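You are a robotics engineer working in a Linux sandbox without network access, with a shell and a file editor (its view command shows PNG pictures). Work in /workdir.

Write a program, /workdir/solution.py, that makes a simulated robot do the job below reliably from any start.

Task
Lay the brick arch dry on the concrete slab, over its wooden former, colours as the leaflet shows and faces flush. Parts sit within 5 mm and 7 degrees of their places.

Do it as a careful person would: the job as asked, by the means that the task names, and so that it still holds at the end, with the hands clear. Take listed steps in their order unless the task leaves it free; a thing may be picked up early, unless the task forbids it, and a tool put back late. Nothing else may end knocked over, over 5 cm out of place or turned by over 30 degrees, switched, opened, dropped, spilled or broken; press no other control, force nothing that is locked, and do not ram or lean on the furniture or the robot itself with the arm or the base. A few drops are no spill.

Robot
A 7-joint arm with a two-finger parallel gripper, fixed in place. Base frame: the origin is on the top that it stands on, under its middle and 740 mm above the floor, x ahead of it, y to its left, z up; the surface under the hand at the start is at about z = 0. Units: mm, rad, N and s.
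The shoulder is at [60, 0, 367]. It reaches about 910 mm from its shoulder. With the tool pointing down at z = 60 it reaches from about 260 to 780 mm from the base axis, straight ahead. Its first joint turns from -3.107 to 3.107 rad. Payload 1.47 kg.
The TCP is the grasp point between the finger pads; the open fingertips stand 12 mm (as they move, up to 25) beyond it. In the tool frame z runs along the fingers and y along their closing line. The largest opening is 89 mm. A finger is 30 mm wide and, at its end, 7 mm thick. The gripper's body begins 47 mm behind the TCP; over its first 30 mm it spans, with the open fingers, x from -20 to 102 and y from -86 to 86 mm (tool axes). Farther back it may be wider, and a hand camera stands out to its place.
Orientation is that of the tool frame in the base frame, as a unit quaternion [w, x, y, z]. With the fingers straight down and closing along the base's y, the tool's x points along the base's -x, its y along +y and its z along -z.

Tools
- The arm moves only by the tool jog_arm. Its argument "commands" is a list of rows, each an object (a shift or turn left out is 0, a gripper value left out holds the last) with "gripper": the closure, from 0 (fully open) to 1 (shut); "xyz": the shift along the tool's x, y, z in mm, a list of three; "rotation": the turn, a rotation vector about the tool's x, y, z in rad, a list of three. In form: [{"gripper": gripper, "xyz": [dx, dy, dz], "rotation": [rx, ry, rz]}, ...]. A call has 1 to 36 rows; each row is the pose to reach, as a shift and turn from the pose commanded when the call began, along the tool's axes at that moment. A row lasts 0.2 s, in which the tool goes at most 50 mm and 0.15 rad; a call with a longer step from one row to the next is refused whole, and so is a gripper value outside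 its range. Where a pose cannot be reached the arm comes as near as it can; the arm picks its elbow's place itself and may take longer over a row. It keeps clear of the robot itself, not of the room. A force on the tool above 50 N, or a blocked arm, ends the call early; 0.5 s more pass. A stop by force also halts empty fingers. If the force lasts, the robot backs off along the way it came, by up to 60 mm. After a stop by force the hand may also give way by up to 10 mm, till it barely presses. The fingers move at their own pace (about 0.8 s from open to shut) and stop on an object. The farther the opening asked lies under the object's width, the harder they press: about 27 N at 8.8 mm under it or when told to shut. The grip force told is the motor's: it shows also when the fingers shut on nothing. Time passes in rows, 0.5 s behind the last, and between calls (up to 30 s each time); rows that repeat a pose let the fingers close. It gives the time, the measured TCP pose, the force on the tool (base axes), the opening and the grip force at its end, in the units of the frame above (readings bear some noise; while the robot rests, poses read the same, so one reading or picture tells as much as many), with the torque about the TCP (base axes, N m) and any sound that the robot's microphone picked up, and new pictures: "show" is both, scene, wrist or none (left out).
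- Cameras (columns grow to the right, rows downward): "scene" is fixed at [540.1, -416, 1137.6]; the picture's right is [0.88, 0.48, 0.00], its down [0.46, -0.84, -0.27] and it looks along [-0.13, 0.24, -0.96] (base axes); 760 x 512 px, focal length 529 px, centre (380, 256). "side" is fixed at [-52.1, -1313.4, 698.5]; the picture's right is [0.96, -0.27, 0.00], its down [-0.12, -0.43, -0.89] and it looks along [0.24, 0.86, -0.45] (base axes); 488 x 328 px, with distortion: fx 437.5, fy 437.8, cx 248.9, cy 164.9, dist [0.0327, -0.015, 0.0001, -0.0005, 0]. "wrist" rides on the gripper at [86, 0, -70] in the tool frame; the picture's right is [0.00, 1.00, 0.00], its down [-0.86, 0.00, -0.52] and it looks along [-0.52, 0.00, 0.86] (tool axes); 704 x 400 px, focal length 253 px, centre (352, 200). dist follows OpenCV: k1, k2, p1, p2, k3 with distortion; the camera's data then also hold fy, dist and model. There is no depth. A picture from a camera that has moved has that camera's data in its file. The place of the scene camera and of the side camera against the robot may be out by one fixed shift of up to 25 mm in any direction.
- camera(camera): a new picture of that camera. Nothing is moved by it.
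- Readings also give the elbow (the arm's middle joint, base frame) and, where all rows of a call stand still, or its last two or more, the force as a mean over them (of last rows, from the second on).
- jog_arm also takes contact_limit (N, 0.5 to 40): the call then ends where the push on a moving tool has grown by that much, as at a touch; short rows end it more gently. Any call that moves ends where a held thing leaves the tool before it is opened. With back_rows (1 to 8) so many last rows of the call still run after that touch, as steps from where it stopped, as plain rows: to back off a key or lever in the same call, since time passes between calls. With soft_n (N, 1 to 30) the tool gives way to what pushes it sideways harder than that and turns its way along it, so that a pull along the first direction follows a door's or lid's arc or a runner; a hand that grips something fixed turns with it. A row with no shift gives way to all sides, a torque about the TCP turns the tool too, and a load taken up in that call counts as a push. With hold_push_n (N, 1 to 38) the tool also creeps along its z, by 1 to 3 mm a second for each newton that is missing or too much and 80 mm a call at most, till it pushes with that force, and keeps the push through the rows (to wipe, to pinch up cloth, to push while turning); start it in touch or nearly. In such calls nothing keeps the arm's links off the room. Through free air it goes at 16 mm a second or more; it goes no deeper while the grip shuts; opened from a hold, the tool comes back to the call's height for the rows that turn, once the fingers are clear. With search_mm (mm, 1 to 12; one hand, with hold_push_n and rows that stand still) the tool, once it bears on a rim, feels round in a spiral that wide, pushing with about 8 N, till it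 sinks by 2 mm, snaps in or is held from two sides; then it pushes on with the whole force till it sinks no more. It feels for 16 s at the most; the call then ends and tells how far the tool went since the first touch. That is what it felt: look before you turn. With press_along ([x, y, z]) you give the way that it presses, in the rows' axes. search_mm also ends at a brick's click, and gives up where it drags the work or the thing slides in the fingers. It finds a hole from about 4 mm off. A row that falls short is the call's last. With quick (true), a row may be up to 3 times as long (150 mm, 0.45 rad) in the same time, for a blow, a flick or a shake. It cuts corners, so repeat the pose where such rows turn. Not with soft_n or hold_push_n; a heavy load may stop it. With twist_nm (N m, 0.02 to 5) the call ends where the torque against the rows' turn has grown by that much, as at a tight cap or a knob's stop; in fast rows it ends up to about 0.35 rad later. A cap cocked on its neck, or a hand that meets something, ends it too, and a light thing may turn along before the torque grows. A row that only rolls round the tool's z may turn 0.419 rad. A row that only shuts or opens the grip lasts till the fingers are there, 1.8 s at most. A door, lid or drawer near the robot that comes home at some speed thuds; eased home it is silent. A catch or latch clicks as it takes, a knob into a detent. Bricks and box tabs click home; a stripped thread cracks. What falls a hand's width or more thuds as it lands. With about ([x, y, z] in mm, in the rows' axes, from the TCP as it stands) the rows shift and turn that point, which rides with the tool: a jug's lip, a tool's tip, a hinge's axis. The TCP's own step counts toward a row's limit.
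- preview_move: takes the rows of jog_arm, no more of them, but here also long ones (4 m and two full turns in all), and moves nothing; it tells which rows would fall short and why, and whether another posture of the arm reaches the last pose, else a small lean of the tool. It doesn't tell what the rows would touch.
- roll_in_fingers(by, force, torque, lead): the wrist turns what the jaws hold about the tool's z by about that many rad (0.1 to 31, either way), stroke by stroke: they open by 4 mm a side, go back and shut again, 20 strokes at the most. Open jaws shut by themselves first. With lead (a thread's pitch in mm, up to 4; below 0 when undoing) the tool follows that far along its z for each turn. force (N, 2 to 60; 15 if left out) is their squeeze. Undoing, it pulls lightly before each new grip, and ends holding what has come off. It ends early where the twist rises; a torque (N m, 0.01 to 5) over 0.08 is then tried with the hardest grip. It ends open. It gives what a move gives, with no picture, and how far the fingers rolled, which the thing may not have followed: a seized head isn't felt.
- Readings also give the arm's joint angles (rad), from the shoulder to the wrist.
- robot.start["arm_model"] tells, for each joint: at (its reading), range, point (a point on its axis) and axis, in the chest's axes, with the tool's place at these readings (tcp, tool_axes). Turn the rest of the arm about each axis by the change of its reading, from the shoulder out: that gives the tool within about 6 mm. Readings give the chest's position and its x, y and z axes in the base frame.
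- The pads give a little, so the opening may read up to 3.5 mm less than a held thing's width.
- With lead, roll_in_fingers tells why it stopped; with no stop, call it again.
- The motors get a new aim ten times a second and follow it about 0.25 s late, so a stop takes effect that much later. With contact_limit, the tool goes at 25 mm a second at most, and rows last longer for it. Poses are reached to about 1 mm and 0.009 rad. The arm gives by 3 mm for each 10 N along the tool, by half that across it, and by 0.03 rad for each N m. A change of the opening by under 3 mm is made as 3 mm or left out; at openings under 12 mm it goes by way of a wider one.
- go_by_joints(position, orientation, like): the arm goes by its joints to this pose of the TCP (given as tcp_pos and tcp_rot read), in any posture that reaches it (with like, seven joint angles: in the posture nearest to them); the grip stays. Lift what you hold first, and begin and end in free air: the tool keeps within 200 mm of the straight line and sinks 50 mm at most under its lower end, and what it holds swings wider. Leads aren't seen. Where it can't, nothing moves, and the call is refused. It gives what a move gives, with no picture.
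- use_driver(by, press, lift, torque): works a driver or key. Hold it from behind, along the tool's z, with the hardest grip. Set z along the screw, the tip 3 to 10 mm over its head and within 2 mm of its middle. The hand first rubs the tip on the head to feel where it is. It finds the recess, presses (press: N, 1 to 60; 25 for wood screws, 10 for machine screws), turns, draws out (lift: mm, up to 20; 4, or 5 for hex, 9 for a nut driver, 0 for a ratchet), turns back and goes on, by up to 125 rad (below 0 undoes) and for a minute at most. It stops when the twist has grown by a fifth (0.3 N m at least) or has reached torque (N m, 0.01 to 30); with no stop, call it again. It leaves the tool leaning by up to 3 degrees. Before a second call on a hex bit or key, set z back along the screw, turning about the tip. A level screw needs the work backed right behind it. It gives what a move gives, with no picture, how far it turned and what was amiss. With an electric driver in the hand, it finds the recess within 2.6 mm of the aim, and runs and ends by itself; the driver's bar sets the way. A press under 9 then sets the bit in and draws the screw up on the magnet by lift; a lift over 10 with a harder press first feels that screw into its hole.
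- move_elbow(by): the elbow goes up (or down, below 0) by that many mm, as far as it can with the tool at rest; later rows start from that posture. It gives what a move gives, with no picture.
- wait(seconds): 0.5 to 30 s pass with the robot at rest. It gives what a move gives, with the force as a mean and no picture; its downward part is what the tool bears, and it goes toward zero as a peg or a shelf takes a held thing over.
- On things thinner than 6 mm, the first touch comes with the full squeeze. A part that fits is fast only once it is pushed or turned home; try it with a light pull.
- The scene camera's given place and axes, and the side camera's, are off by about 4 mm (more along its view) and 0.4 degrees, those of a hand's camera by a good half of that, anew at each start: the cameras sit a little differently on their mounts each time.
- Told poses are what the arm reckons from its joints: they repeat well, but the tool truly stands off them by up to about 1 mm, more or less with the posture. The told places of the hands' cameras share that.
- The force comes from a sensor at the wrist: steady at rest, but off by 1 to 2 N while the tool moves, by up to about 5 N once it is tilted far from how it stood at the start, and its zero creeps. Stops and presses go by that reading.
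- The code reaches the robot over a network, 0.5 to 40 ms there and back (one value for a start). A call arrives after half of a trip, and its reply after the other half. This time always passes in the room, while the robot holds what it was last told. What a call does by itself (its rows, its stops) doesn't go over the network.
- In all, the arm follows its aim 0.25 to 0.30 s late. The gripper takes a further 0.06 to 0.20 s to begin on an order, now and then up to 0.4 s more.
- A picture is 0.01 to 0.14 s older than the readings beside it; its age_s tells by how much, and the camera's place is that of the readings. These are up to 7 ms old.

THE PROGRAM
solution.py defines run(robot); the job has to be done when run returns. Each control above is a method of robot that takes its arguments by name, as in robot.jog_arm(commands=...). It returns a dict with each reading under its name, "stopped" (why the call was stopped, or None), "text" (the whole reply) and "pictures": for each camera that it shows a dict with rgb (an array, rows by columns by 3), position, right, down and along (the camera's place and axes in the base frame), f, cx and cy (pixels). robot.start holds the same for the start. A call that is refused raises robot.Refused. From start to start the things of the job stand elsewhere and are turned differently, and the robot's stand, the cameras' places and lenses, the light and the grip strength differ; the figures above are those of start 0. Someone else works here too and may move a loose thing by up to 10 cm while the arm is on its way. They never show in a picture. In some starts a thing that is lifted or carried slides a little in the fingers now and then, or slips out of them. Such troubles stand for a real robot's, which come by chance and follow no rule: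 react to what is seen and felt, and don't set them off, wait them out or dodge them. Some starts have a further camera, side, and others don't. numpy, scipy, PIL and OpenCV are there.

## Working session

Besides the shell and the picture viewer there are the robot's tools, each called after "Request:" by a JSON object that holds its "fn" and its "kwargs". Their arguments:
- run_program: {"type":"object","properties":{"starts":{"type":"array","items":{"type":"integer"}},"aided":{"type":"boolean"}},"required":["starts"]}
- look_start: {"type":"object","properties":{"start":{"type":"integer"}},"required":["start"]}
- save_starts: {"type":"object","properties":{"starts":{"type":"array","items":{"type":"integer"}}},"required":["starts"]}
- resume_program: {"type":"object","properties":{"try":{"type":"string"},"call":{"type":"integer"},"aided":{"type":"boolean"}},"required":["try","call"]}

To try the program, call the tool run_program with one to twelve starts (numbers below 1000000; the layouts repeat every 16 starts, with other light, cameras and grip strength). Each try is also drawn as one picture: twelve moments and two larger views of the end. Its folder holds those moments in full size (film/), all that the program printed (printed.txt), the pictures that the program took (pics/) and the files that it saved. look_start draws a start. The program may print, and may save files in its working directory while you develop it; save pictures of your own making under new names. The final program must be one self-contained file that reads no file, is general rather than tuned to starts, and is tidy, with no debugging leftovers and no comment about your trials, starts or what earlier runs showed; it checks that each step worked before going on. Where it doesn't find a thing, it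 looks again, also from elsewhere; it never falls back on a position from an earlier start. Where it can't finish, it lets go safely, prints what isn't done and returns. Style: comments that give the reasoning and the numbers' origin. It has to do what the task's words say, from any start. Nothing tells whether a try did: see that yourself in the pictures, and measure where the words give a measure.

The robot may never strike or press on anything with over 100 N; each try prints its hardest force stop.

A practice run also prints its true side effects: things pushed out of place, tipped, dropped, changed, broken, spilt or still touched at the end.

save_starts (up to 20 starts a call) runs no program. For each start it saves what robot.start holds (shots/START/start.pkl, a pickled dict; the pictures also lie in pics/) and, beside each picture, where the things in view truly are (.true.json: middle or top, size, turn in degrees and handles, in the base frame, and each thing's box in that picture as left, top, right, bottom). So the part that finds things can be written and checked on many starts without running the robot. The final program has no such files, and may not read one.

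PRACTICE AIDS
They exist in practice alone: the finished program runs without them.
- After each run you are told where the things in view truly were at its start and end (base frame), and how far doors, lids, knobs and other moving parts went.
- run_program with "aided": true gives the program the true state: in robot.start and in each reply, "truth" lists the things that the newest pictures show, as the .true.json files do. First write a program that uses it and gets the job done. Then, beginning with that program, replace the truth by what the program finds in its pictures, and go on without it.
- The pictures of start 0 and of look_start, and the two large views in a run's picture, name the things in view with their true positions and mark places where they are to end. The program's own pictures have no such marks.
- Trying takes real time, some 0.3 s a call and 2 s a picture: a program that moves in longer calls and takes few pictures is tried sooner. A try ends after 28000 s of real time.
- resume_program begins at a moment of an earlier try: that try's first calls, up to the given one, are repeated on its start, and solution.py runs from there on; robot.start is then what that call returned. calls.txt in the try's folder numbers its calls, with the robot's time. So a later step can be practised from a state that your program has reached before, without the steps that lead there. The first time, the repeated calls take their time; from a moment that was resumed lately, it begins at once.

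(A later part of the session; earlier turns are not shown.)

```bash
cd /workdir; cat src/p3_vision*
```

```text
# ---------------------------------------------------------------------------------------------
# Seeing
# ---------------------------------------------------------------------------------------------

def hues(rgb):
    """Log ratios red / green and green / blue, which shade hardly changes, and the green."""
    smooth = cv2.GaussianBlur(rgb.astype(np.float32), (0, 0), 0.8)
    red, green, blue = np.moveaxis(np.log(smooth + 6), 2, 0)
    return red - green, green - blue, smooth[..., 1]


def table_hue(rgb):
    """The hues of the blue-green table, which serve as a white balance; None if little shows."""
    warm, yellow, green = hues(rgb)
    table = (warm < -0.08) & (yellow < 0.3) & (green > 30)
    return (np.median(warm[table]), np.median(yellow[table])) if table.mean() > 0.08 else None


class View:
    """One picture, with each pixel sorted by its colour."""

    def __init__(self, picture, balance, correction=np.eye(4), opening=None):
        self.rgb = picture["rgb"].astype(np.float32)
        self.told = frame(picture["position"], picture["right"], picture["down"], picture["along"])
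        self.camera = self.told @ correction
        self.tool = self.told @ inverse(MOUNT)
        self.focal, self.middle = picture["f"], np.array([picture["cx"], picture["cy"]]) - 0.5
        self.size = np.array(self.rgb.shape[1::-1])
        # Against the table, red lies at (0.95, 0.25), beige and wood at (0.53, 0.28), and stone,
        # concrete and metal at (0.45, 0). The borders are drawn about halfway between.
        warm, yellow, _ = hues(picture["rgb"])
        warm, yellow = warm - balance[0], yellow - balance[1]
        self.colours = np.select([(warm < 0.23) & (yellow < 0.2), warm > 0.74, yellow > 0.125],
                                 [TABLE, RED, BEIGE], GREY).astype(np.uint8)
        self.hand = []
        if opening is not None:
            self.size[1] -= 22      # the gripper's body may show along the lower edge
            self.colours[self.size[1]:] = UNSEEN
            self.hand = [Thing(Kind("fingers", hand_at(self.tool, opening).kind.solids[:4]), GREY,
                               hand_at(self.tool, opening).T)]

    @property
    def eye(self):
        return self.camera[:3, 3]

    def project(self, points):
        """Pixel positions and depths."""
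        local = (points - self.eye) @ self.camera[:3, :3]
        depth = local[..., 2]
        return local[..., :2] * (self.focal / np.maximum(depth, 5))[..., None] + self.middle, depth

    def shows(self, points, margin=0):
        pixels, depth = self.project(points)
        return ((pixels >= margin) & (pixels <= self.size - 1 - margin)).all(-1) & (depth > 25)

    def sample(self, image, points):
        """The image's values where the points appear; 0 outside the picture."""
        u, v = np.clip(np.rint(self.project(points)[0]), 0, self.size - 1).astype(int).T
        return image[v, u] * self.shows(points)

    def cover(self, corners, mask=None):
        """Add the patch that a convex set of corners covers to a mask."""
        mask = np.zeros(self.colours.shape, np.uint8) if mask is None else mask
        depth = self.project(corners)[1] - 15
        if (depth < 0).any() and (depth > 0).any():     # cut off what lies behind the lens
            a, b = corners[depth > 0, None], corners[depth < 0]
            share = depth[depth > 0, None] / (depth[depth > 0, None] - depth[depth < 0])
            corners = np.vstack([a[:, 0], (a + (b - a) * share[..., None]).reshape(-1, 3)])
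        if (depth > 0).any():
            hull = cv2.convexHull(np.rint(self.project(corners)[0] * 8).astype(np.int32))
            cv2.fillConvexPoly(mask, hull, 1, shift=3)
        return mask

    def outline(self, things, grow=0):
        """The pixels that these things cover, grown (or shrunk) by so many pixels."""
        mask = np.zeros(self.colours.shape, np.uint8)
        for thing in things:
            for solid in thing.kind.body:
                self.cover(place(thing.T, solid.corners), mask)
        change = cv2.dilate if grow > 0 else cv2.erode
        return change(mask, np.ones((2 * abs(grow) + 1,) * 2, np.uint8)) > 0

    def evidence(self, colours, known, table=None):
        """+1 for pixels of these colours, -1 for others, 0 for those that tell nothing."""
        weight = np.where(np.isin(self.colours, colours), 1.0, -1.0).astype(np.float32)
        weight[(self.colours == UNSEEN) | self.outline(self.hand, 7)] = 0
        weight[self.outline([t for t in known if t.colour in colours or t.kind is LEAFLET], 3)] = 0
        # A known thing of another colour may hide what is sought, or be hidden by it.
        weight[self.outline([t for t in known if t.kind is not SLAB], 2) & (weight < 0)] = 0
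        if table is not None:       # the ground beyond the table has the bricks' colours
            weight[self.cover(table) == 0] = 0
        return weight

    def in_line_with(self, thing, others):
        """Those of the others that are near enough to the line of sight to hide some of it."""
        sight = thing.centre - self.eye
        others = [other for other in others if other.T is not thing.T]
        centres = np.reshape([other.centre for other in others], (-1, 3)) - self.eye
        share = np.clip(centres @ sight / (sight @ sight), 0, 1)
        miss = np.linalg.norm(centres - share[:, None] * sight, axis=1) - share * thing.kind.radius
        return [other for other, by in zip(others, miss) if by < other.kind.extent]

    def edges(self, thing, others, reach):
        """Look for a thing's visible edges within about reach pixels of where they should be.

        For points along them: the point, the pixels it moves across the edge for each mm,
        the pixels by which the edge was found off, the contrast there, and whether the point
        is on the thing's outline.
        """
        eye = place(inverse(thing.T), self.eye)
        ends, outer = [*thing.kind.lines], [False] * len(thing.kind.lines)
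        for solid in thing.kind.solids:
            a, b, f, g = solid.edges.T
            sight = unit(eye - (solid.corners[a] + solid.corners[b]) / 2)
            facing = np.sort([(sight * solid.normals[k]).sum(1) for k in (f, g)], 0)
            # A blunt edge does not show, and one beside a face that is seen nearly edge-on
            # could be mistaken for its neighbour.
            rim = (facing[0] <= 0) & (facing[1] > 0)
            plain = rim | (facing[0] > 0.12) & ((solid.normals[f] * solid.normals[g]).sum(1) < 0.7)
            ends += zip(solid.corners[a[plain]], solid.corners[b[plain]])
            outer += list(rim[plain])
        points, tangents, which = [np.zeros((0, 3))], [], []
        for k, (a, b) in enumerate(place(thing.T, ends)):
            length = np.linalg.norm(np.subtract(*self.project(np.array([a, b]))[0]))
            shares = np.linspace(0, 1, int(min(length, 900) / 3) + 1)[1:-1, None]
            points.append(a + (b - a) * shares)
            tangents += [unit(b - a)] * len(shares)
            which += [k] * len(shares)
        points = np.vstack(points)
        seen = self.shows(points, 5) & ~thing.hides(self.eye, points, -0.2)
        local = place(inverse(thing.T), points)
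        seen &= sum(solid.distance(local) < 0.1 for solid in thing.kind.body) < 2
        for other in [*self.hand, *self.in_line_with(thing, others)]:
            if seen.any():
                seen[seen] = ~other.hides(self.eye, points[seen], 2 if other in self.hand else -1)
        if not seen.any():
            return np.zeros((0, 3)), np.zeros((0, 3)), np.zeros(0), np.zeros(0), np.zeros(0, bool)
        points, tangents, which = points[seen], np.array(tangents)[seen], np.array(which)[seen]
        drawn = which < len(thing.kind.lines)

        pixels, depth = self.project(points)
        along = unit(self.project(points + tangents)[0] - pixels)
        across = along[:, ::-1] * [1, -1]
        steps = np.arange(-np.ceil(3 * reach) - 2, np.ceil(3 * reach) + 2.1, 0.5)
        profile = 0
        for aside in (-1.2, 0, 1.2):
            at = ((pixels + aside * along)[:, None] + across[:, None] * steps[:, None])
            profile += cv2.remap(self.rgb, at.astype(np.float32), None, cv2.INTER_CUBIC,
                                 borderMode=cv2.BORDER_REPLICATE) / 3
        before, here, after, steps = profile[:, :-4], profile[:, 2:-2], profile[:, 4:], steps[2:-2]
        contrast = np.where(drawn[:, None], (before + after - 2 * here).sum(2).clip(0),
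                            np.linalg.norm(after - before, axis=2))
        left, mid, right = contrast[:, :-2], contrast[:, 1:-1], contrast[:, 2:]
        peaks = np.sqrt(mid) * ((mid > left) & (mid >= right))
        best = (peaks * np.exp(-0.5 * (steps[1:-1] / reach) ** 2)).argmax(1)
        left, mid, right = (c[np.arange(len(best)), best] for c in (left, mid, right))
        vertex = 0.5 * (left - right) / np.minimum(left + right - 2 * mid, -1e-6)
        offset = steps[1:-1][best] + 0.5 * np.clip(vertex, -1, 1)
        slope = np.c_[self.focal * across, -((pixels - self.middle) * across).sum(1)]
        slope = slope / depth[:, None] @ self.camera[:3, :3].T
        return points, slope, offset, mid, np.array(outer)[which]


def motion_rows(points, slope, axes):
    """How the edge points move across their edges with a shift and turn in the frame axes."""
    lever = np.cross(points - axes[:3, 3], slope)
    return np.c_[slope @ axes[:3, :3], lever @ axes[:3, :3]]


def solve(rows, offsets, contrast, reach, spread, so_far):
    """Least squares for a step, with stray and faint edges weighed down.

    spread is how far each unknown may be expected to go in all, so_far how far it has gone.
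    """
    step = np.zeros(len(spread))
    trust = np.clip((contrast - 5) / 25, 0, 1)
    for width in (reach, reach / 2, reach / 3, reach / 3):
        weight = trust / (1 + ((offsets - rows @ step) / max(width, 0.4)) ** 2)
        step = np.linalg.solve((rows.T * weight) @ rows + np.diag(spread ** -2.0),
                               (rows.T * weight) @ offsets - so_far * spread ** -2.0)
    return step


# How far a pose may be off (mm along, then rad about three axes): flat on the table, or anyhow.
ON_TABLE = np.array([20, 20, 0.2, 0.001, 0.001, 0.5])
ANYHOW = np.array([20, 20, 20, 0.3, 0.3, 0.3])
# Seen again from nearby: a part anywhere, a part on the table, and the slab.
NEARBY = np.array([4, 4, 4, 0.06, 0.06, 0.06])
NEAR_FLAT = np.array([20, 20, 0.3, 0.003, 0.003, 0.5])
DRIFT = np.array([0.7, 0.7, 0.4, 0.0007, 0.0007, 0.002])
# In the tool's axes: a part between the pads can only slide along them and turn on them.
IN_FINGERS = np.array([10, 1, 10, 0.01, 0.3, 0.01])


def fit_edges(thing, views, others, spread, axes=None, reaches=(3, 2, 1.5, 1, 1)):
    """The thing, moved till its edges lie on those in the pictures."""
    axes = pose(thing.centre) if axes is None else axes
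    start, so_far = inverse(axes) @ thing.T, np.zeros(6)
    for reach in reaches:
        points, slope, offsets, contrast, _ = map(
            np.concatenate, zip(*(view.edges(thing, others, reach) for view in views)))
        rows = motion_rows(points, slope, shifted(axes, axes[:3, :3] @ so_far[:3]))
        so_far = so_far + solve(rows, offsets, contrast, reach, spread, so_far)
        thing = thing.at(axes @ pose(so_far[:3], so_far[3:]) @ start)
    return thing


def edge_match(thing, views, others):
    """The share of a thing's visible edges that the pictures show within 1.3 pixels.

    An inner edge between two faces that are lit alike does not show, so it counts little.
    """
    _, _, offsets, contrast, outer = map(
        np.concatenate, zip(*(view.edges(thing, others, 2) for view in views)))
    found = (abs(offsets) < 1.3) & (contrast > 8)
    return found.sum() / (np.where(found | outer, 1, 0.4).sum() + 5)


def colour_shares(thing, views, others):
    """How much of each colour the pictures show where the thing should be in plain sight.

    A few points prove nothing, so the shares add up to 1 only where there are many.
    """
    counts = np.zeros(UNSEEN + 1)
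    skin = place(thing.T, thing.kind.skin)
    for view in views:
        if view.shows(skin).any():
            plain = view.outline([thing], -3) & ~view.outline(view.hand, 7)
            points = skin[view.sample(plain, skin) & ~thing.hides(view.eye, skin, -0.2)]
            for other in view.in_line_with(thing, others):
                points = points[~other.hides(view.eye, points, 3)]
            counts += np.bincount(view.sample(view.colours, points), minlength=UNSEEN + 1)
    return counts[:UNSEEN] / (counts[:UNSEEN].sum() + 2)


def merit(thing, views, others):
    """How well the pictures bear a pose out: its edge match, less its share of wrong colours."""
    share = colour_shares(thing, views, others)
    return edge_match(thing, views, others) - (share.sum() - share[thing.colour])


# The slab is sought before the camera's mount is known, the leaflet only as an obstacle.
LEAST_MATCH = {SLAB: 0.55, LEAFLET: 0.1, FORMER: 0.55}


class Evidence:
    """How much of the right colour, less how much of a wrong one, a pose's outline holds.

    Sums along the picture's rows turn the sum over an outline into one along its rim.
    """

    def __init__(self, views, colours, known, table=None):
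        self.views = views
        self.weights = [view.evidence(colours, known, table) for view in views]
        self.sums = [np.pad(np.cumsum(w, 1), ((1, 1), (1, 0))) for w in self.weights]

    def about(self, thing, most=7):
        """The same evidence, from only those views that show most of the thing."""
        points = place(thing.T, thing.kind.skin[::5])
        worth = [abs(view.sample(weight, points)).mean() / np.linalg.norm(thing.centre - view.eye)
                 for view, weight in zip(self.views, self.weights)]
        best = [k for k in np.argsort(worth)[-most:] if worth[k] > 0.15 * max(worth)]
        few = copy.copy(self)
        few.views, few.weights, few.sums = ([items[k] for k in best]
                                            for items in (self.views, self.weights, self.sums))
        return few

    def votes(self, points):
        return sum(view.sample(w, points) for view, w in zip(self.views, self.weights))

    def score(self, kind, poses, samples=4):
        """In square mm, summed over the views, for each of many poses."""
        turns, origins = poses[:, :3, :3], poses[:, :3, 3]
        centres = turns @ kind.centre + origins
        shares = ((np.arange(samples) + 0.5) / samples)[:, None]
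        total = np.zeros(len(poses))
        for view, sums in zip(self.views, self.sums):
            inside = np.flatnonzero(view.shows(centres, -1.2 * kind.radius))
            if not len(inside):
                continue
            R, t = turns[inside], origins[inside, None]
            scale = (view.project(centres[inside])[1] / view.focal) ** 2
            for solid in kind.solids:
                a, b, f, g = solid.edges.T
                corners = (R.reshape(-1, 3) @ solid.corners.T).reshape(len(R), 3, -1)
                pixels = view.project(corners.transpose(0, 2, 1) + t)[0].astype(np.float32)
                front = (((view.eye - t) @ R)[:, 0] @ solid.normals.T > solid.offsets).astype(int)
                which, edge = np.nonzero(front[:, f] - front[:, g])
                start, end = pixels[which, a[edge]], pixels[which, b[edge]]
                at = np.rint(start[:, None] + (end - start)[:, None] * shares + [0.5, 1])
                u, v = np.clip(at, 0, np.array(sums.shape[::-1]) - 1).astype(int).T
                rim = (sums[v, u].mean(0) * (end - start)[:, 1]
                       * (front[which, f[edge]] - front[which, g[edge]]))
                total[inside] += np.bincount(which, rim, len(inside)) * scale
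        return total

    def climb(self, thing, steps, axes=None, rounds=7):
        """The pose nearby with the best score; steps are the first strides for six freedoms."""
        axes = pose(thing.centre) if axes is None else axes
        moves = np.array(list(itertools.product(*[(0, -s, s) if s else (0,) for s in steps])))
        samples = int(thing.kind.radius / 12) + 5
        for _ in range(rounds):
            nudges = np.tile(np.eye(4), (len(moves), 1, 1))
            nudges[:, :3, :3] = Rotation.from_rotvec(moves[:, 3:]).as_matrix()
            nudges[:, :3, 3] = moves[:, :3]
            poses = axes @ nudges @ inverse(axes) @ thing.T
            best = self.score(thing.kind, poses, samples).argmax()
            thing, axes = thing.at(poses[best]), axes @ nudges[best]
            moves = moves * (0.5 if best == 0 else 0.85)
        return thing

    def agreement(self, thing):
        """The share of the telling pixels within its outline that have its colour."""
        bare = Thing(Kind("", thing.kind.solids), thing.colour, thing.T)
        inside = np.concatenate([weight[view.outline([bare], -2)]
                                 for view, weight in zip(self.views, self.weights)])
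        return (inside > 0).sum() / (np.count_nonzero(inside) + 10)


def search(views, known, table, kinds, colour, floor, colours=None, most=1):
    """Find things of these kinds and this colour that are not among the known ones.

    Every stance is tried at every heading wherever the pictures have the colour to spare. At
    the best place each stance is fitted by its edges, and the best match is taken if it is good.
    floor(points) gives the height of what a thing would rest on.
    """
    colours = colours or [colour]
    evidence = Evidence(views, colours, known, table)
    size = kinds[0].radius
    pitch = 8 if size < 80 else 15
    grid = table_grid(table, pitch, 5)
    grid[:, 2] = floor(grid)
    trials = []
    for kind in kinds:
        for stance in kind.stances + kind.leanings:
            twofold = any(np.allclose((stance @ S)[2], stance[2]) for S in kind.symmetries[1:])
            headings = np.array([pose(turn=Z * a * DEG)
                                 for a in range(0, 180 if twofold else 360, 15 if size < 80 else 10)])
            spots = grid
            for aside in (0 * X, 9 * X, -9 * X, 9 * Y, -9 * Y):
                spots = spots[evidence.votes(spots + place(stance, kind.centre) + aside) > 0]
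            if len(spots):
                poses = np.tile(headings @ stance, (len(spots), 1, 1))
                poses[:, :3, 3] += np.repeat(spots, len(headings), 0)
                centres = np.repeat(spots[:, :2], len(headings), 0)
                trials.append((kind, poses, centres, evidence.score(kind, poses, int(size / 25) + 2)))

    found = []
    for _ in range(2 * most + 4):
        tops = [scores.max() for *_, scores in trials]
        if len(found) == most or max(tops, default=0) < 0.4 * size ** 2:
            break
        _, _, centres, scores = trials[np.argmax(tops)]
        spot = centres[scores.argmax()]
        guesses = []
        for kind, poses, centres, scores in trials:
            near = (np.linalg.norm(centres - spot, axis=1) < 0.7 * size) & (scores > 0.6 * max(tops))
            poses, scores = poses[near], scores[near]
            while scores.any():     # the best pose for each heading that is truly another
                best = poses[scores.argmax()]
                guesses.append((scores.max(), Thing(kind, colour, best)))
                for S in kind.symmetries:
                    scores[(poses[:, :3, :3] * (best @ S)[:3, :3]).sum((1, 2)) > 2.2] = 0
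        guesses = [guess for _, guess in sorted(guesses, key=lambda pair: -pair[0])[:12]]
        thing = best_guess(guesses, evidence, known + found, ON_TABLE)
        if thing is not None:
            found.append(thing)
            evidence = Evidence(views, colours, known + found, table)
        for kind, poses, centres, scores in trials:
            gap = np.linalg.norm(centres - (spot if thing is None else thing.centre[:2]), axis=1)
            scores[gap < 0.8 * size] = 0
            again = (gap < 3 * size) & (scores > 0)
            if thing is not None and again.any():
                scores[again] = evidence.score(kind, poses[again])
    return found


def search_anyhow(views, known, table, kinds, colour, near):
    """Find one thing that leans or lies on something else, within 300 mm of a point.

    Its place is where most pictures have its colour to spare; there all turns are tried.
    """
    evidence = Evidence(views, [colour], known, table)
    size = kinds[0].radius
    grid = table_grid(table, 12, 0)
    grid = grid[np.linalg.norm((grid - near)[:, :2], axis=1) < 300]
    grid = (grid + np.arange(15, 320, 12)[:, None, None] * Z).reshape(-1, 3)
    grid = grid[evidence.votes(grid) > 1]
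    grid = grid[np.min([thing.distance(grid) for thing in known], 0) > 8]
    votes = sum(evidence.votes(grid + 9 * aside) for aside in (X, -X, Y, -Y, Z, -Z))
    turns = Rotation.random(1200, random_state=0).as_matrix()
    for _ in range(3):
        if votes.max(initial=0) < 10:
            break
        spot = grid[votes.argmax()]
        close = np.linalg.norm(grid - spot, axis=1) < size
        spot = grid[close & (votes > 0.75 * votes.max())].mean(0)
        votes[close] = 0
        guesses = []
        for kind in kinds:
            poses = np.tile(np.eye(4), (len(turns), 1, 1))
            poses[:, :3, :3], poses[:, :3, 3] = turns, spot - turns @ kind.centre
            guesses += [Thing(kind, colour, poses[k])
                        for k in np.argsort(-evidence.score(kind, poses))[:10]]
        thing = best_guess(guesses, evidence, known, ANYHOW)
        if thing:
            return [thing]
    return []


def best_guess(guesses, evidence, known, spread):
    """The guess that fits best, once moved within the spread; None if even that fits badly."""
    size = guesses[0].kind.radius
    evidence = evidence.about(guesses[0])
    views = evidence.views
    steps = np.array([4, 4, 4, 5 / size, 5 / size, 5 / size]) * (spread >= ANYHOW)
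    guesses = [evidence.climb(guess, steps) for guess in guesses]
    scores = np.array([evidence.score(guess.kind, guess.T[None], 12)[0] for guess in guesses])
    best = (0, 0, None)
    for k in np.argsort(-scores)[:6]:
        if views and scores[k] > 0.8 * scores.max():
            leans = 0.01 < abs(guesses[k].T[2, 1]) < 0.99       # then its tilt is only a guess
            fitted = fit_edges(guesses[k], views, known, ANYHOW if leans else spread)
            match = edge_match(fitted, views, known)
            worth = match * evidence.score(fitted.kind, fitted.T[None], 12)[0]
            if worth > best[0] and not overlaps(fitted, known):
                best = (worth, match, fitted)
    _, match, thing = best
    if DEBUG: log('guess', thing and (thing.kind.name, thing.colour, thing.centre.round(), thing.T[2, :3].round(2), evidence.agreement(thing).round(2)), round(match, 2), spread is ANYHOW)  #DEV
    if match < LEAST_MATCH.get(guesses[0].kind, 0.68) or evidence.agreement(thing) < 0.85:
        return None
    return thing


def overlaps(thing, others):
    """Whether a thing would reach well into the table or into one of the others."""
    points = place(thing.T, np.vstack([thing.kind.skin, thing.kind.centre]))
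    return points[:, 2].min() < -5 or any(other.distance(points).min() < -7 for other in others
                                          if other.kind is not LEAFLET)


def table_outline(views):
    """The corners of the rectangle round the robot's foot and all that shows of the table's top."""
    axis = np.arange(-1200, 1200, 6.0)
    grid = np.array(np.meshgrid(axis, axis, [0.0])).reshape(3, -1).T
    seen = sum(view.sample((view.colours == TABLE) & ~view.outline(view.hand, 7), grid)
               for view in views) + (np.linalg.norm(grid, axis=1) < 125)
    solid = cv2.morphologyEx((seen > 0).reshape(len(axis), -1).astype(np.uint8), cv2.MORPH_OPEN,
                             np.ones((7, 7), np.uint8))
    _, labels, stats, _ = cv2.connectedComponentsWithStats(solid)
    areas = np.r_[0, stats[1:, cv2.CC_STAT_AREA]]
    top = grid[(areas > 0.02 * areas.max())[labels].ravel()]
    return np.c_[cv2.boxPoints(cv2.minAreaRect(top[:, :2].astype(np.float32))), np.zeros(4)]


def inside_table(table, points):
    """How far the points lie within the table's edges."""
    sides = unit(np.roll(table, -1, 0) - table)
    reach = (np.asarray(points) - table.mean(0)) @ sides.T
    return (((table - table.mean(0)) @ sides.T).max(0) - reach).min(-1)


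def table_grid(table, pitch, margin):
    x, y = (np.arange(table[:, k].min(), table[:, k].max(), pitch) for k in (0, 1))
    grid = np.array(np.meshgrid(x, y, [0.0])).reshape(3, -1).T
    return grid[inside_table(table, grid) > margin]


def wall_behind(table):
    """Posts stand along the long edge by the robot's foot: all beyond it counts as a wall."""
    sides = np.roll(table, -1, 0) - table
    outward = unit(np.roll(sides, 1, 0))
    distance = (outward * table).sum(1)
    rear = min(np.argsort(np.linalg.norm(sides, axis=1))[2:], key=distance.__getitem__)
    axes = frame(outward[rear] * distance[rear], outward[rear], np.cross(Z, outward[rear]), Z)
    return Thing(Kind("wall", [box(-15, 900, -1500, 1500, 0, 1500)]), GREY, axes)


def calibrate(views, things, others, correction):
    """Fit the camera's place on the hand together with things that rest on the table.

    The mount is told to be off by some 2.5 mm and 0.004 rad, and the arm by up to 1 mm, which
    gives each view a little freedom of its own. Returns the correction; the things are moved.
    """
    spread = np.r_[[2.5] * 3, [0.004] * 3, np.tile([0.4] * 3 + [0.001] * 3, len(views)),
                   np.tile([20, 20, 0.7, 0.002, 0.002, 0.5], len(things))]
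    so_far = np.r_[correction[:3, 3], turn_of(correction), np.zeros(len(spread) - 6)]
    axes = [pose(thing.centre) for thing in things]
    starts = [inverse(A) @ thing.T for A, thing in zip(axes, things)]
    for reach in (4, 3, 2, 1.5, 1, 1, None):
        mount, *shifts = [pose(v[:3], v[3:]) for v in so_far.reshape(-1, 6)]
        for view, own in zip(views, shifts):
            view.camera = view.told @ mount @ (own if reach else np.eye(4))
        for thing, A, start, shift in zip(things, axes, starts, shifts[len(views):]):
            thing.T = A @ shift @ start
        if reach is None:
            return mount
        found = []
        for (i, view), (k, thing) in itertools.product(enumerate(views), enumerate(things)):
            points, slope, offsets, contrast, _ = view.edges(thing, [*things, *others], reach)
            rows = np.zeros((len(points), len(spread) // 6, 6))
            rows[:, 0] = rows[:, 1 + i] = -motion_rows(points, slope, view.camera)
            rows[:, 1 + len(views) + k] = motion_rows(points, slope, axes[k])
            found.append((rows.reshape(len(points), len(spread)), offsets, contrast))
        so_far = so_far + solve(*map(np.concatenate, zip(*found)), reach, spread, so_far)
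```

```bash
cd /workdir; cat src/p4_motion* src/p5_plan*
```

```text
# ---------------------------------------------------------------------------------------------
# Moving
# ---------------------------------------------------------------------------------------------

def straight(A, B, step=30.0):
    """Rows from A to B along a straight line, starting and ending slowly.

    A cosine's fastest part is pi / 2 times its mean. It stays below step mm and 0.135 rad a row,
    inside the 50 mm and 0.15 rad that jog_arm allows.
    """
    distance, angle = apart(A, B)
    rows = int(np.ceil(np.pi / 2 * max(distance / step, angle / 0.135, 0.5)))
    turn, shift = turn_of(inverse(A) @ B), B[:3, 3] - A[:3, 3]
    return [shifted(A @ pose(turn=turn * share), shift * share)
            for share in (1 - np.cos(np.pi * np.arange(1, rows + 1) / rows)) / 2]


def joint_steps(first, last):
    """Even steps between two postures; the weights keep each under 40 mm and 0.125 rad."""
    return np.linspace(first, last, int(abs(last - first) @ [25, 25, 25, 20, 9, 10, 8]) + 2)


def thinned(items, count):
    """At most that many of the items, evenly picked, the first and the last among them."""
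    return [items[k] for k in np.linspace(0, len(items) - 1, min(len(items), count)).round().astype(int)]


class Arm:
    """The robot's controls, in poses of the base frame."""

    def __init__(self, robot):
        self.robot = robot
        self.set_opening(FULL_OPENING)
        self.read(robot.start)
        self.aim = self.tool

    def read(self, reply):
        w, x, y, z = reply["tcp_rot"]
        self.tool = pose(reply["tcp_pos"], Rotation.from_quat([x, y, z, w]).as_rotvec())
        self.force = np.array(reply["force"], float)
        self.opening = reply["grip_width"]
        self.joints = np.array(reply["joint angles"], float)
        self.stopped = reply["stopped"]
        self.elbow = np.array(reply["elbow"], float)  #DEV
        self.time = reply["t"]  #DEV

    def rows(self, poses):
        steps = [inverse(self.aim) @ T for T in poses]
        return [{"gripper": self.closure, "xyz": T[:3, 3].tolist(), "rotation": turn_of(T).tolist()}
                for T in steps]

    def follow(self, poses, **options):
        """Run through the poses; False if the arm was stopped or fell short."""
        for first in range(0, len(poses), 36):
            batch = poses[first:first + 36]
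            self.read(self.robot.jog_arm(commands=self.rows(batch), **options))
            log('    jog', self.time, len(batch), self.tool[:3, 3], 'err', self.tool[:3, 3] - batch[-1][:3, 3], apart(self.tool, batch[-1])[1] * 1000, 'F', self.force, 'w', self.opening, 'elb', None if joints_for(self.tool) is None else round(np.linalg.norm(links(joints_for(self.tool))[1] - self.elbow)), self.stopped or '')  #DEV
            if not self.arrived(batch[-1]):
                return False
        return True

    def arrived(self, goal):
        """Whether a move ended at its goal; also notes the pose that the next one starts from.

        That pose is not told and shifts at each stop, so half of what the arm ends off its goal
        is put down to that.
        """
        distance, angle = apart(self.tool, goal)
        there = not self.stopped and distance < 8 and angle < 0.06
        off = inverse(goal) @ self.tool
        self.aim = goal @ pose(off[:3, 3] / 2, turn_of(off) / 2) if there else self.tool
        return there

    def swing(self, joints):
        """Turn the joints evenly to these angles; False if the arm did not get there.

        Long jogs would let the elbow wander. Hops of 0.9 rad at most keep the hand well within
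        the 200 mm round the straight line that go_by_joints allows, so it needs no detour.
        """
        hops = int(abs(joints - self.joints)[:6].max() / 0.9) + 1
        for hop in np.linspace(self.joints, joints, hops + 1)[1:]:
            goal = links(hop)[0]
            x, y, z, w = Rotation.from_matrix(goal[:3, :3]).as_quat()
            try:
                self.read(self.robot.go_by_joints(position=goal[:3, 3].tolist(),
                                                  orientation=[w, x, y, z], like=hop.tolist()))
            except self.robot.Refused:
                log('  REFUSED', self.joints, hop)  #DEV
                # The same way for the hand, with the posture left to the arm.
                return self.follow([links(q)[0] for q in joint_steps(self.joints, joints)])
            log('    jog swing', self.time, self.tool[:3, 3], 'err', self.tool[:3, 3] - goal[:3, 3], apart(self.tool, goal)[1] * 1000, 'jerr', abs(self.joints - hop).max(), 'w', self.opening, self.stopped or '')  #DEV
            if not self.arrived(goal):
                return False
        return True

    def can_follow(self, poses):
        """Whether the arm's own control finds all these poses in reach, one after the other."""
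        reply = self.robot.preview_move(commands=self.rows(poses))
        if "short" in reply["text"]: log('  preview', self.joints, reply["text"][:400])  #DEV
        return "short" not in reply["text"]

    def line(self, goal, step=30.0, **options):
        distance, angle = apart(self.aim, goal)
        if distance < 0.5 and angle < 0.005:
            return True
        return self.follow([*straight(self.aim, goal, step), goal], **options)

    def set_opening(self, opening):
        """The closures were read off the gripper at a few openings."""
        self.wanted = opening
        self.closure = float(np.interp(opening, [0, 36, 52.8, 70.7, 88.8], [1, 0.6, 0.4, 0.2, 0]))

    def grip(self, opening):
        self.set_opening(opening)
        return self.follow([self.aim])

    def picture(self):
        return dict(self.robot.camera(camera="wrist")["pictures"]["wrist"], opening=self.opening)


# ---------------------------------------------------------------------------------------------
# Planning
# ---------------------------------------------------------------------------------------------

HOVER = 80.0        # from this far back the camera sees a part whole, and all round it
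OFFER = 30.0        # a part is held this far off its seat while both are measured
LIFT = 50.0
SKEWS = np.array([-24, -16, -8, 8, 16, 24]) * DEG
EASY = 2.6          # the cost up to which a move is made without looking for a better way


@functools.cache
def hand_points(opening):
    """Points all over the hand, in the tool frame, and the leeway that each one needs."""
    hand = hand_at(np.eye(4), opening)
    fingers, body = hand.kind.solids[:2], hand.kind.solids[2:]
    groups = [s.skin(6) for s in fingers] + [s.skin(15) for s in body]
    leeway = np.concatenate([np.full(len(g), 0 if k < 2 else 4) for k, g in enumerate(groups)])
    return place(hand.T, np.vstack(groups)), leeway


class Obstacles:
    """The table's top and some things, for asking how near the robot would come to them."""

    def __init__(self, things, table=True):
        self.ground = 0 if table else -np.inf
        solids = [(thing, solid) for thing in things for solid in thing.kind.body]
        normals = [solid.normals @ thing.T[:3, :3].T for thing, solid in solids]
        self.planes = [(n, (solid.offsets + n @ thing.T[:3, 3])[:, None])
                       for n, (thing, solid) in zip(normals, solids)]
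        self.middles = np.array([place(thing.T, solid.middle) for thing, solid in solids])
        self.radii = np.array([solid.radius for _, solid in solids])
        self.own = np.array([thing is COLUMN for thing, _ in solids])

    def gap(self, points, leeway=0, skip=False):
        """The least distance of the points, less their leeway; 40 mm stands for plenty."""
        middle = (points.max(0) + points.min(0)) / 2
        reach = (np.linalg.norm(points - middle, axis=1) + leeway).max()
        least = min((points[:, 2] - leeway).min() - self.ground, 40)
        apart_by = np.linalg.norm(self.middles - middle, axis=1) - self.radii - reach
        for k in np.flatnonzero((apart_by < least) > skip):
            normals, offsets = self.planes[k]
            beyond = normals @ points.T - offsets
            distance = beyond.max(0)
            if len(normals) == 6 and distance.min() > 0:    # faces about square to each other
                distance = np.sqrt((beyond.clip(0) ** 2).sum(0))
            least = min(least, (distance - leeway).min())
        return least

    def hand_gap(self, tool, opening):
        points, leeway = hand_points(2 * round(opening / 2))
        return self.gap(place(tool, points), leeway)

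    def links_gap(self, joints):
        """The same for the wrist and the forearm, as a chain of balls.

        The balls grow toward the elbow, which may wander a little. The arm keeps clear of its
        own column by itself.
        """
        tool, elbow, wrist = links(joints)
        flange, knuckle = place(tool, [-Z * 170, -Z * WRIST_TO_TCP])
        balls = np.vstack([np.linspace(flange, knuckle, 3), np.linspace(wrist, elbow, 7)[:5]])
        return self.gap(balls, np.array([44, 46, 52, 62, 66, 74, 82, 90]), self.own)

    def arm_gap(self, tool):
        """That gap for a pose of the tool; -1 if it is out of reach."""
        joints = joints_for(tool)
        return -1 if joints is None else self.links_gap(joints)


class Grasp:
    """The tool's pose in a part's frame, the width there, and the share of the pads that bears.

    With a skew, the hand comes turned by that angle about the vertical, and the closing jaws
    turn the part on the table till it lies square to them.
    """

    def __init__(self, T, width, bearing, middle, skew=0.0):
        self.T, self.width, self.bearing, self.middle, self.skew = T, width, bearing, middle, skew
        self.opening = min(width + 18 + 60 * abs(skew), FULL_OPENING)

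    def squared(self, part):
        pivot = place(part.T, self.middle)
        return pose(pivot, Z * self.skew) @ shifted(part.T, -pivot) if self.skew else part.T

    def on(self, part):
        """The tool's pose as it grips the part."""
        return self.squared(part) @ self.T


@functools.cache
def grasps_of(kind):
    """All the ways to pinch a kind of part, every 10 degrees round each closing line."""
    pad = np.array(list(itertools.product(np.linspace(-13, 13, 5), [0], np.linspace(-35, -2, 7))))
    grasps = []
    for solid, anchor, axis in kind.holds:
        for y, angle in itertools.product((axis, -axis), np.arange(0, 360, 10) * DEG):
            z = pose(turn=axis * angle)[:3, :3] @ np.roll(axis, 1)
            rate = solid.normals @ y
            for across, depth in itertools.product((0, -7, 7, -14, 14), (3, 7, 10.5, 15, 20)):
                tips = frame(anchor + across * np.cross(y, z) + depth * z, np.cross(y, z), y, z)
                points = place(tips, pad)
                room = solid.offsets - points @ solid.normals.T
                half = (room[:, rate > 0.5] / rate[rate > 0.5]).min(1) * (room.min(1) > 0)
                bears = half > max(half.max() - 2.5, 0)     # the pads give by about that much
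                width = 2 * half.max()
                if bears.mean() > 0.3 and width < FULL_OPENING - 4:
                    grasps.append(Grasp(tips @ pose(-Z * fingertip(width)), width, bears.mean(),
                                        points[bears].mean(0)))
    return grasps


def offered(seat):
    """The pose in which a part waits before its seat."""
    return shifted(seat.T, OFFER * seat.way_out)


def way_off(part):
    """The shifts that lift a part; from under the robot's plate it is first drawn out."""
    points = place(part.T, part.kind.skin)
    for out in (distance * way for distance in range(0, 150, 10) for way in (X, Y, -Y, -X)):
        if min(STAND.distance(points + out + height * Z).min() for height in (30, 60, 90)) > 6:
            break
    return [out + 5 * Z, out + LIFT * Z] if out.any() else [LIFT * Z]


def pick_gap(part, grasp, shifts, others, everything):
    """The least room on the way to a part, round the closing fingers and on lifting it."""
    tool = grasp.on(part)
    hover = tool @ pose(-Z * HOVER)
    yield others.hand_gap(tool, grasp.width)
    yield everything.hand_gap(tool, grasp.opening) + 3 * (grasp.opening == FULL_OPENING)
    yield from (others.arm_gap(T) for T in (tool, hover, shifted(tool, shifts[-1])))
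    for share in (0.25, 0.6, 1):
        yield others.hand_gap(tool @ pose(-Z * HOVER * share), grasp.opening)
        yield others.hand_gap(shifted(hover, Z * 120 * share), grasp.opening)
        for a, b in zip([0 * Z, *shifts], shifts):
            yield others.hand_gap(shifted(tool, a + (b - a) * share), grasp.width)
    if grasp.skew:
        yield others.gap(place(shifted(grasp.squared(part), Z * 6), part.kind.skin))


def put_gap(seat, held, width, others):
    """The same for setting a part down, held in this pose of the tool frame, and leaving it."""
    tool = seat.T @ inverse(held)
    offer, hover = offered(seat) @ inverse(held), tool @ pose(-Z * HOVER)
    yield others.hand_gap(tool, width)
    yield others.hand_gap(tool, width + 14)
    yield from (others.arm_gap(T) for T in (tool, offer, hover))
    for share in (0.25, 0.6, 1):
        yield others.hand_gap(shifted(tool, OFFER * share * seat.way_out), width)
        yield others.hand_gap(tool @ pose(-Z * HOVER * share), width + 14)
        yield others.hand_gap(shifted(offer, Z * 120 * share), width)


def least(gaps, needed=2.5):
    """The least of the gaps; gives up at the first that is too narrow."""
    result = np.inf
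    for gap in gaps:
        result = min(result, gap)
        if result < needed:
            return -np.inf
    return result


def best_move(part, seats, things, barred=(), limit=np.inf, skews=(0,)):
    """The cheapest (cost, grasp, seat) that takes a part to one of the seats; None if none does.

    The cost counts against a leaning hand, little pad on the part, a long lever to its centre
    of mass, a skew and narrow gaps. barred holds poses of the tool that have just failed.
    """
    rest = [thing for thing in things if thing is not part]
    others, everything = Obstacles(rest), Obstacles([*rest, part])
    grasps = [Grasp(g.T, g.width, g.bearing, g.middle, skew) for g in grasps_of(part.kind)
              for skew in skews if not skew or abs(g.T[:3, 1] @ part.T[2, :3]) < 0.05]
    if not (seats and grasps):
        return None
    fingers = np.array([grasp.T[:3, 2] for grasp in grasps])
    levers = np.array([grasp.middle for grasp in grasps]) - part.kind.centre
    weakness = np.array([1.5 * (1 - grasp.bearing) + 4 * abs(grasp.skew) for grasp in grasps])

    def strain(T):
        lean = np.arccos(np.clip(-fingers @ T[2, :3], -1, 1))
        lever = np.linalg.norm(levers @ T[:2, :3].T, axis=1) / part.kind.radius
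        return np.where(lean < 76 * DEG, lean ** 2, np.inf) + 2 * lever ** 2

    ends = [Seat(seat.kind, seat.colour, seat.T @ S, seat.way_out)
            for seat in seats for S in part.kind.symmetries]
    costs = np.array([weakness + strain(part.T) + strain(end.T) for end in ends])
    shifts = way_off(part)

    @functools.cache
    def at_pick(grasp):
        if any(np.less(apart(grasp.on(part), tool), (25, 0.15)).all() for tool in barred):
            return -np.inf
        return least(pick_gap(part, grasp, shifts, others, everything))

    best = None
    for index in np.argsort(costs, axis=None):
        end, grasp, cost = ends[index // len(grasps)], grasps[index % len(grasps)], costs.flat[index]
        if cost >= limit:
            break
        if at_pick(grasp) > 0:
            gaps = np.array([at_pick(grasp), least(put_gap(end, inverse(grasp.T), grasp.width, others))])
            cost += (0.6 * (1 - gaps.clip(-1e9, 6) / 6) ** 2 * 4).sum()
            if gaps[1] > 0 and cost < limit:
                best, limit = (cost, grasp, end), cost
    return best


def can_take(part, things):
    """Whether an easy grasp, with the hand leaning by 50 degrees at most, gets the part out."""
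    others, everything, shifts = Obstacles(things), Obstacles([*things, part]), way_off(part)
    return any(least(pick_gap(part, grasp, shifts, others, everything), 5) > 0
               for grasp in sorted(grasps_of(part.kind), key=lambda grasp: -grasp.bearing)
               if (part.T @ grasp.T)[2, 2] < -np.cos(50 * DEG))


def resting_places(part, things, table, stances):
    """Seats on roomy spots of the table where the arm works at ease, at eight headings each."""
    rest = [thing for thing in things if thing is not part]
    grid = table_grid(table, 25, 75) + 25 * Z
    radius = np.linalg.norm((grid - SHOULDER)[:, :2], axis=1)
    # The hand reaches over loose parts, but not over the fixed things.
    room = np.min([t.distance(grid) - 40 * (t.kind not in PART_KINDS) for t in rest], 0)
    worth = (np.minimum(room - part.kind.radius, 70) - 0.3 * (abs(radius - 470) - 90).clip(0)
             - 0.02 * np.linalg.norm(grid - part.centre, axis=1))
    worth[(room < 45) | (radius < 270) | (radius > 680)] = -np.inf
    seats = []
    for _ in range(4):
        if worth.max() > -np.inf:
            spot = grid[worth.argmax()]
            worth[np.linalg.norm(grid - spot, axis=1) < 110] = -np.inf
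            bearing = np.arctan2(spot[1], spot[0] - SHOULDER[0])
            turns = np.arange(0, 180 if part.kind is STRAIGHT else 360, 45) * DEG
            seats += [Seat(part.kind, part.colour, pose(spot * [1, 1, 0], Z * (bearing + a)) @ T, Z)
                      for a in turns for T in stances]
    obstacles = Obstacles(rest, table=False)
    return [seat for seat in seats if obstacles.gap(place(seat.T, seat.kind.skin)) > 12
            and inside_table(table, place(seat.T, seat.kind.corners)).min() > 20]


def any_move(part, seats, things, barred):
    return (best_move(part, seats, things, barred)
            or best_move(part, seats, things, barred, skews=SKEWS))


def move_to_regrip(part, seat, things, table, barred):
    """A move to a spot from which the part can go on to its seat; its cost is that of both."""
    rest = [thing for thing in things if thing is not part]
    best = None
    for stance in part.kind.stances:
        on_its_side = abs(stance[2, 1]) > 0.1 and part.kind is not FORMER
        if on_its_side or max((stance @ S)[2, :3] @ seat.T[2, :3] for S in part.kind.symmetries) < -0.1:
            continue
        places = resting_places(part, things, table, [stance])
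        for _ in range(5):
            move = any_move(part, places, things, barred)
            if not move or best and move[0] > best[0]:
                break
            onward = best_move(part.at(move[2].T), [seat], rest, limit=EASY + 1)
            if onward and not (best and best[0] < move[0] + onward[0]):
                best = (move[0] + onward[0], *move[1:])
            if onward and onward[0] < EASY / 2:
                break
            places = [place for place in places if place.error_to(move[2].T)[1] > 0.4]
    return best


def move_to_tip(part, things, table, barred):
    """For a brick on its side that cannot be turned far enough: onto an edge, to tip from there."""
    edges = [part.kind.resting_on(-(pose(turn=np.cross(T[:3, 1], Z) * tip) @ T)[2, :3])
             for T in part.kind.stances[:2] if abs(T[2, 1]) < 0.1 for tip in (-25 * DEG, 25 * DEG)]
    if part.kind is FORMER or abs(part.T[2, 1]) < 0.5:
        return None
    return best_move(part, resting_places(part, things, table, edges), things, barred)


def raised(tool, height):
    """A pose at that height at least, drawn in or out till the arm reaches it; and its joints.

    go_by_joints takes no posture with the elbow near the mast.
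    """
    offset = (tool[:3, 3] - SHOULDER) * [1, 1, 0]
    toward_easy = unit(offset) * np.sign(450 - np.linalg.norm(offset))
    for pull in range(0, 300, 30):
        trial = shifted(tool, pull * toward_easy + max(height - tool[2, 3], 0) * Z)
        joints = joints_for(trial)
        if joints is not None and COLUMN.distance(links(joints)[1]) > 115:
            return trial, joints
    return tool, None


def route(start, joints, goal, opening, load, things):
    """A pose to rise to from the start, and the joints to swing to above the goal; or None.

    joints are the angles at the start, if they are known; they hold where no rise is needed.

    The lowest way is taken that keeps 20 mm from all known things and passes above any brick,
    known or not, that rests on the table. Only if there is none do its ends slant sideways.
    """
    obstacles = Obstacles(things)
    carried = np.zeros((0, 3)) if load is None else place(load.T, load.kind.skin)
    points, leeway = hand_points(2 * round(opening / 2))
    points, leeway = np.vstack([points, carried]), np.r_[leeway, np.zeros(len(carried))]

    def clear_swing(angles, slack=0):
        outline = place(links(angles)[0], points)
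        return (outline[:, 2].min() > KEY_LENGTH + 10 - slack
                and obstacles.gap(outline, leeway) > 20 - slack
                and obstacles.links_gap(angles) > -2 * slack)

    def way_up(end, height, asides):
        for aside in asides:
            up, angles = raised(shifted(end, aside), height)
            if end is start and joints is not None and apart(up, start)[0] < 5:
                if clear_swing(joints, slack=5):    # the arm never stands quite as was planned
                    return start, joints
            elif angles is not None and clear_swing(angles) and all(
                    obstacles.gap(place(T, points), leeway) > 1
                    for T in straight(end, up, 20) if apart(end, T)[0] > 15):
                return up, angles
        return None, None

    ring = [pose(turn=Z * angle)[:3, 0] for angle in np.arange(0, 360, 60) * DEG]
    for asides in ([0 * Z], [0 * Z] + [far * way for far in (50, 110) for way in ring]):
        for height in range(100, 500, 30):
            (up, first), (_, last) = way_up(start, height, asides), way_up(goal, height, asides)
            if first is not None and last is not None and all(
                    clear_swing(angles, 5 * (up is start)) for angles in joint_steps(first, last)):
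                return up, last
    return None
```

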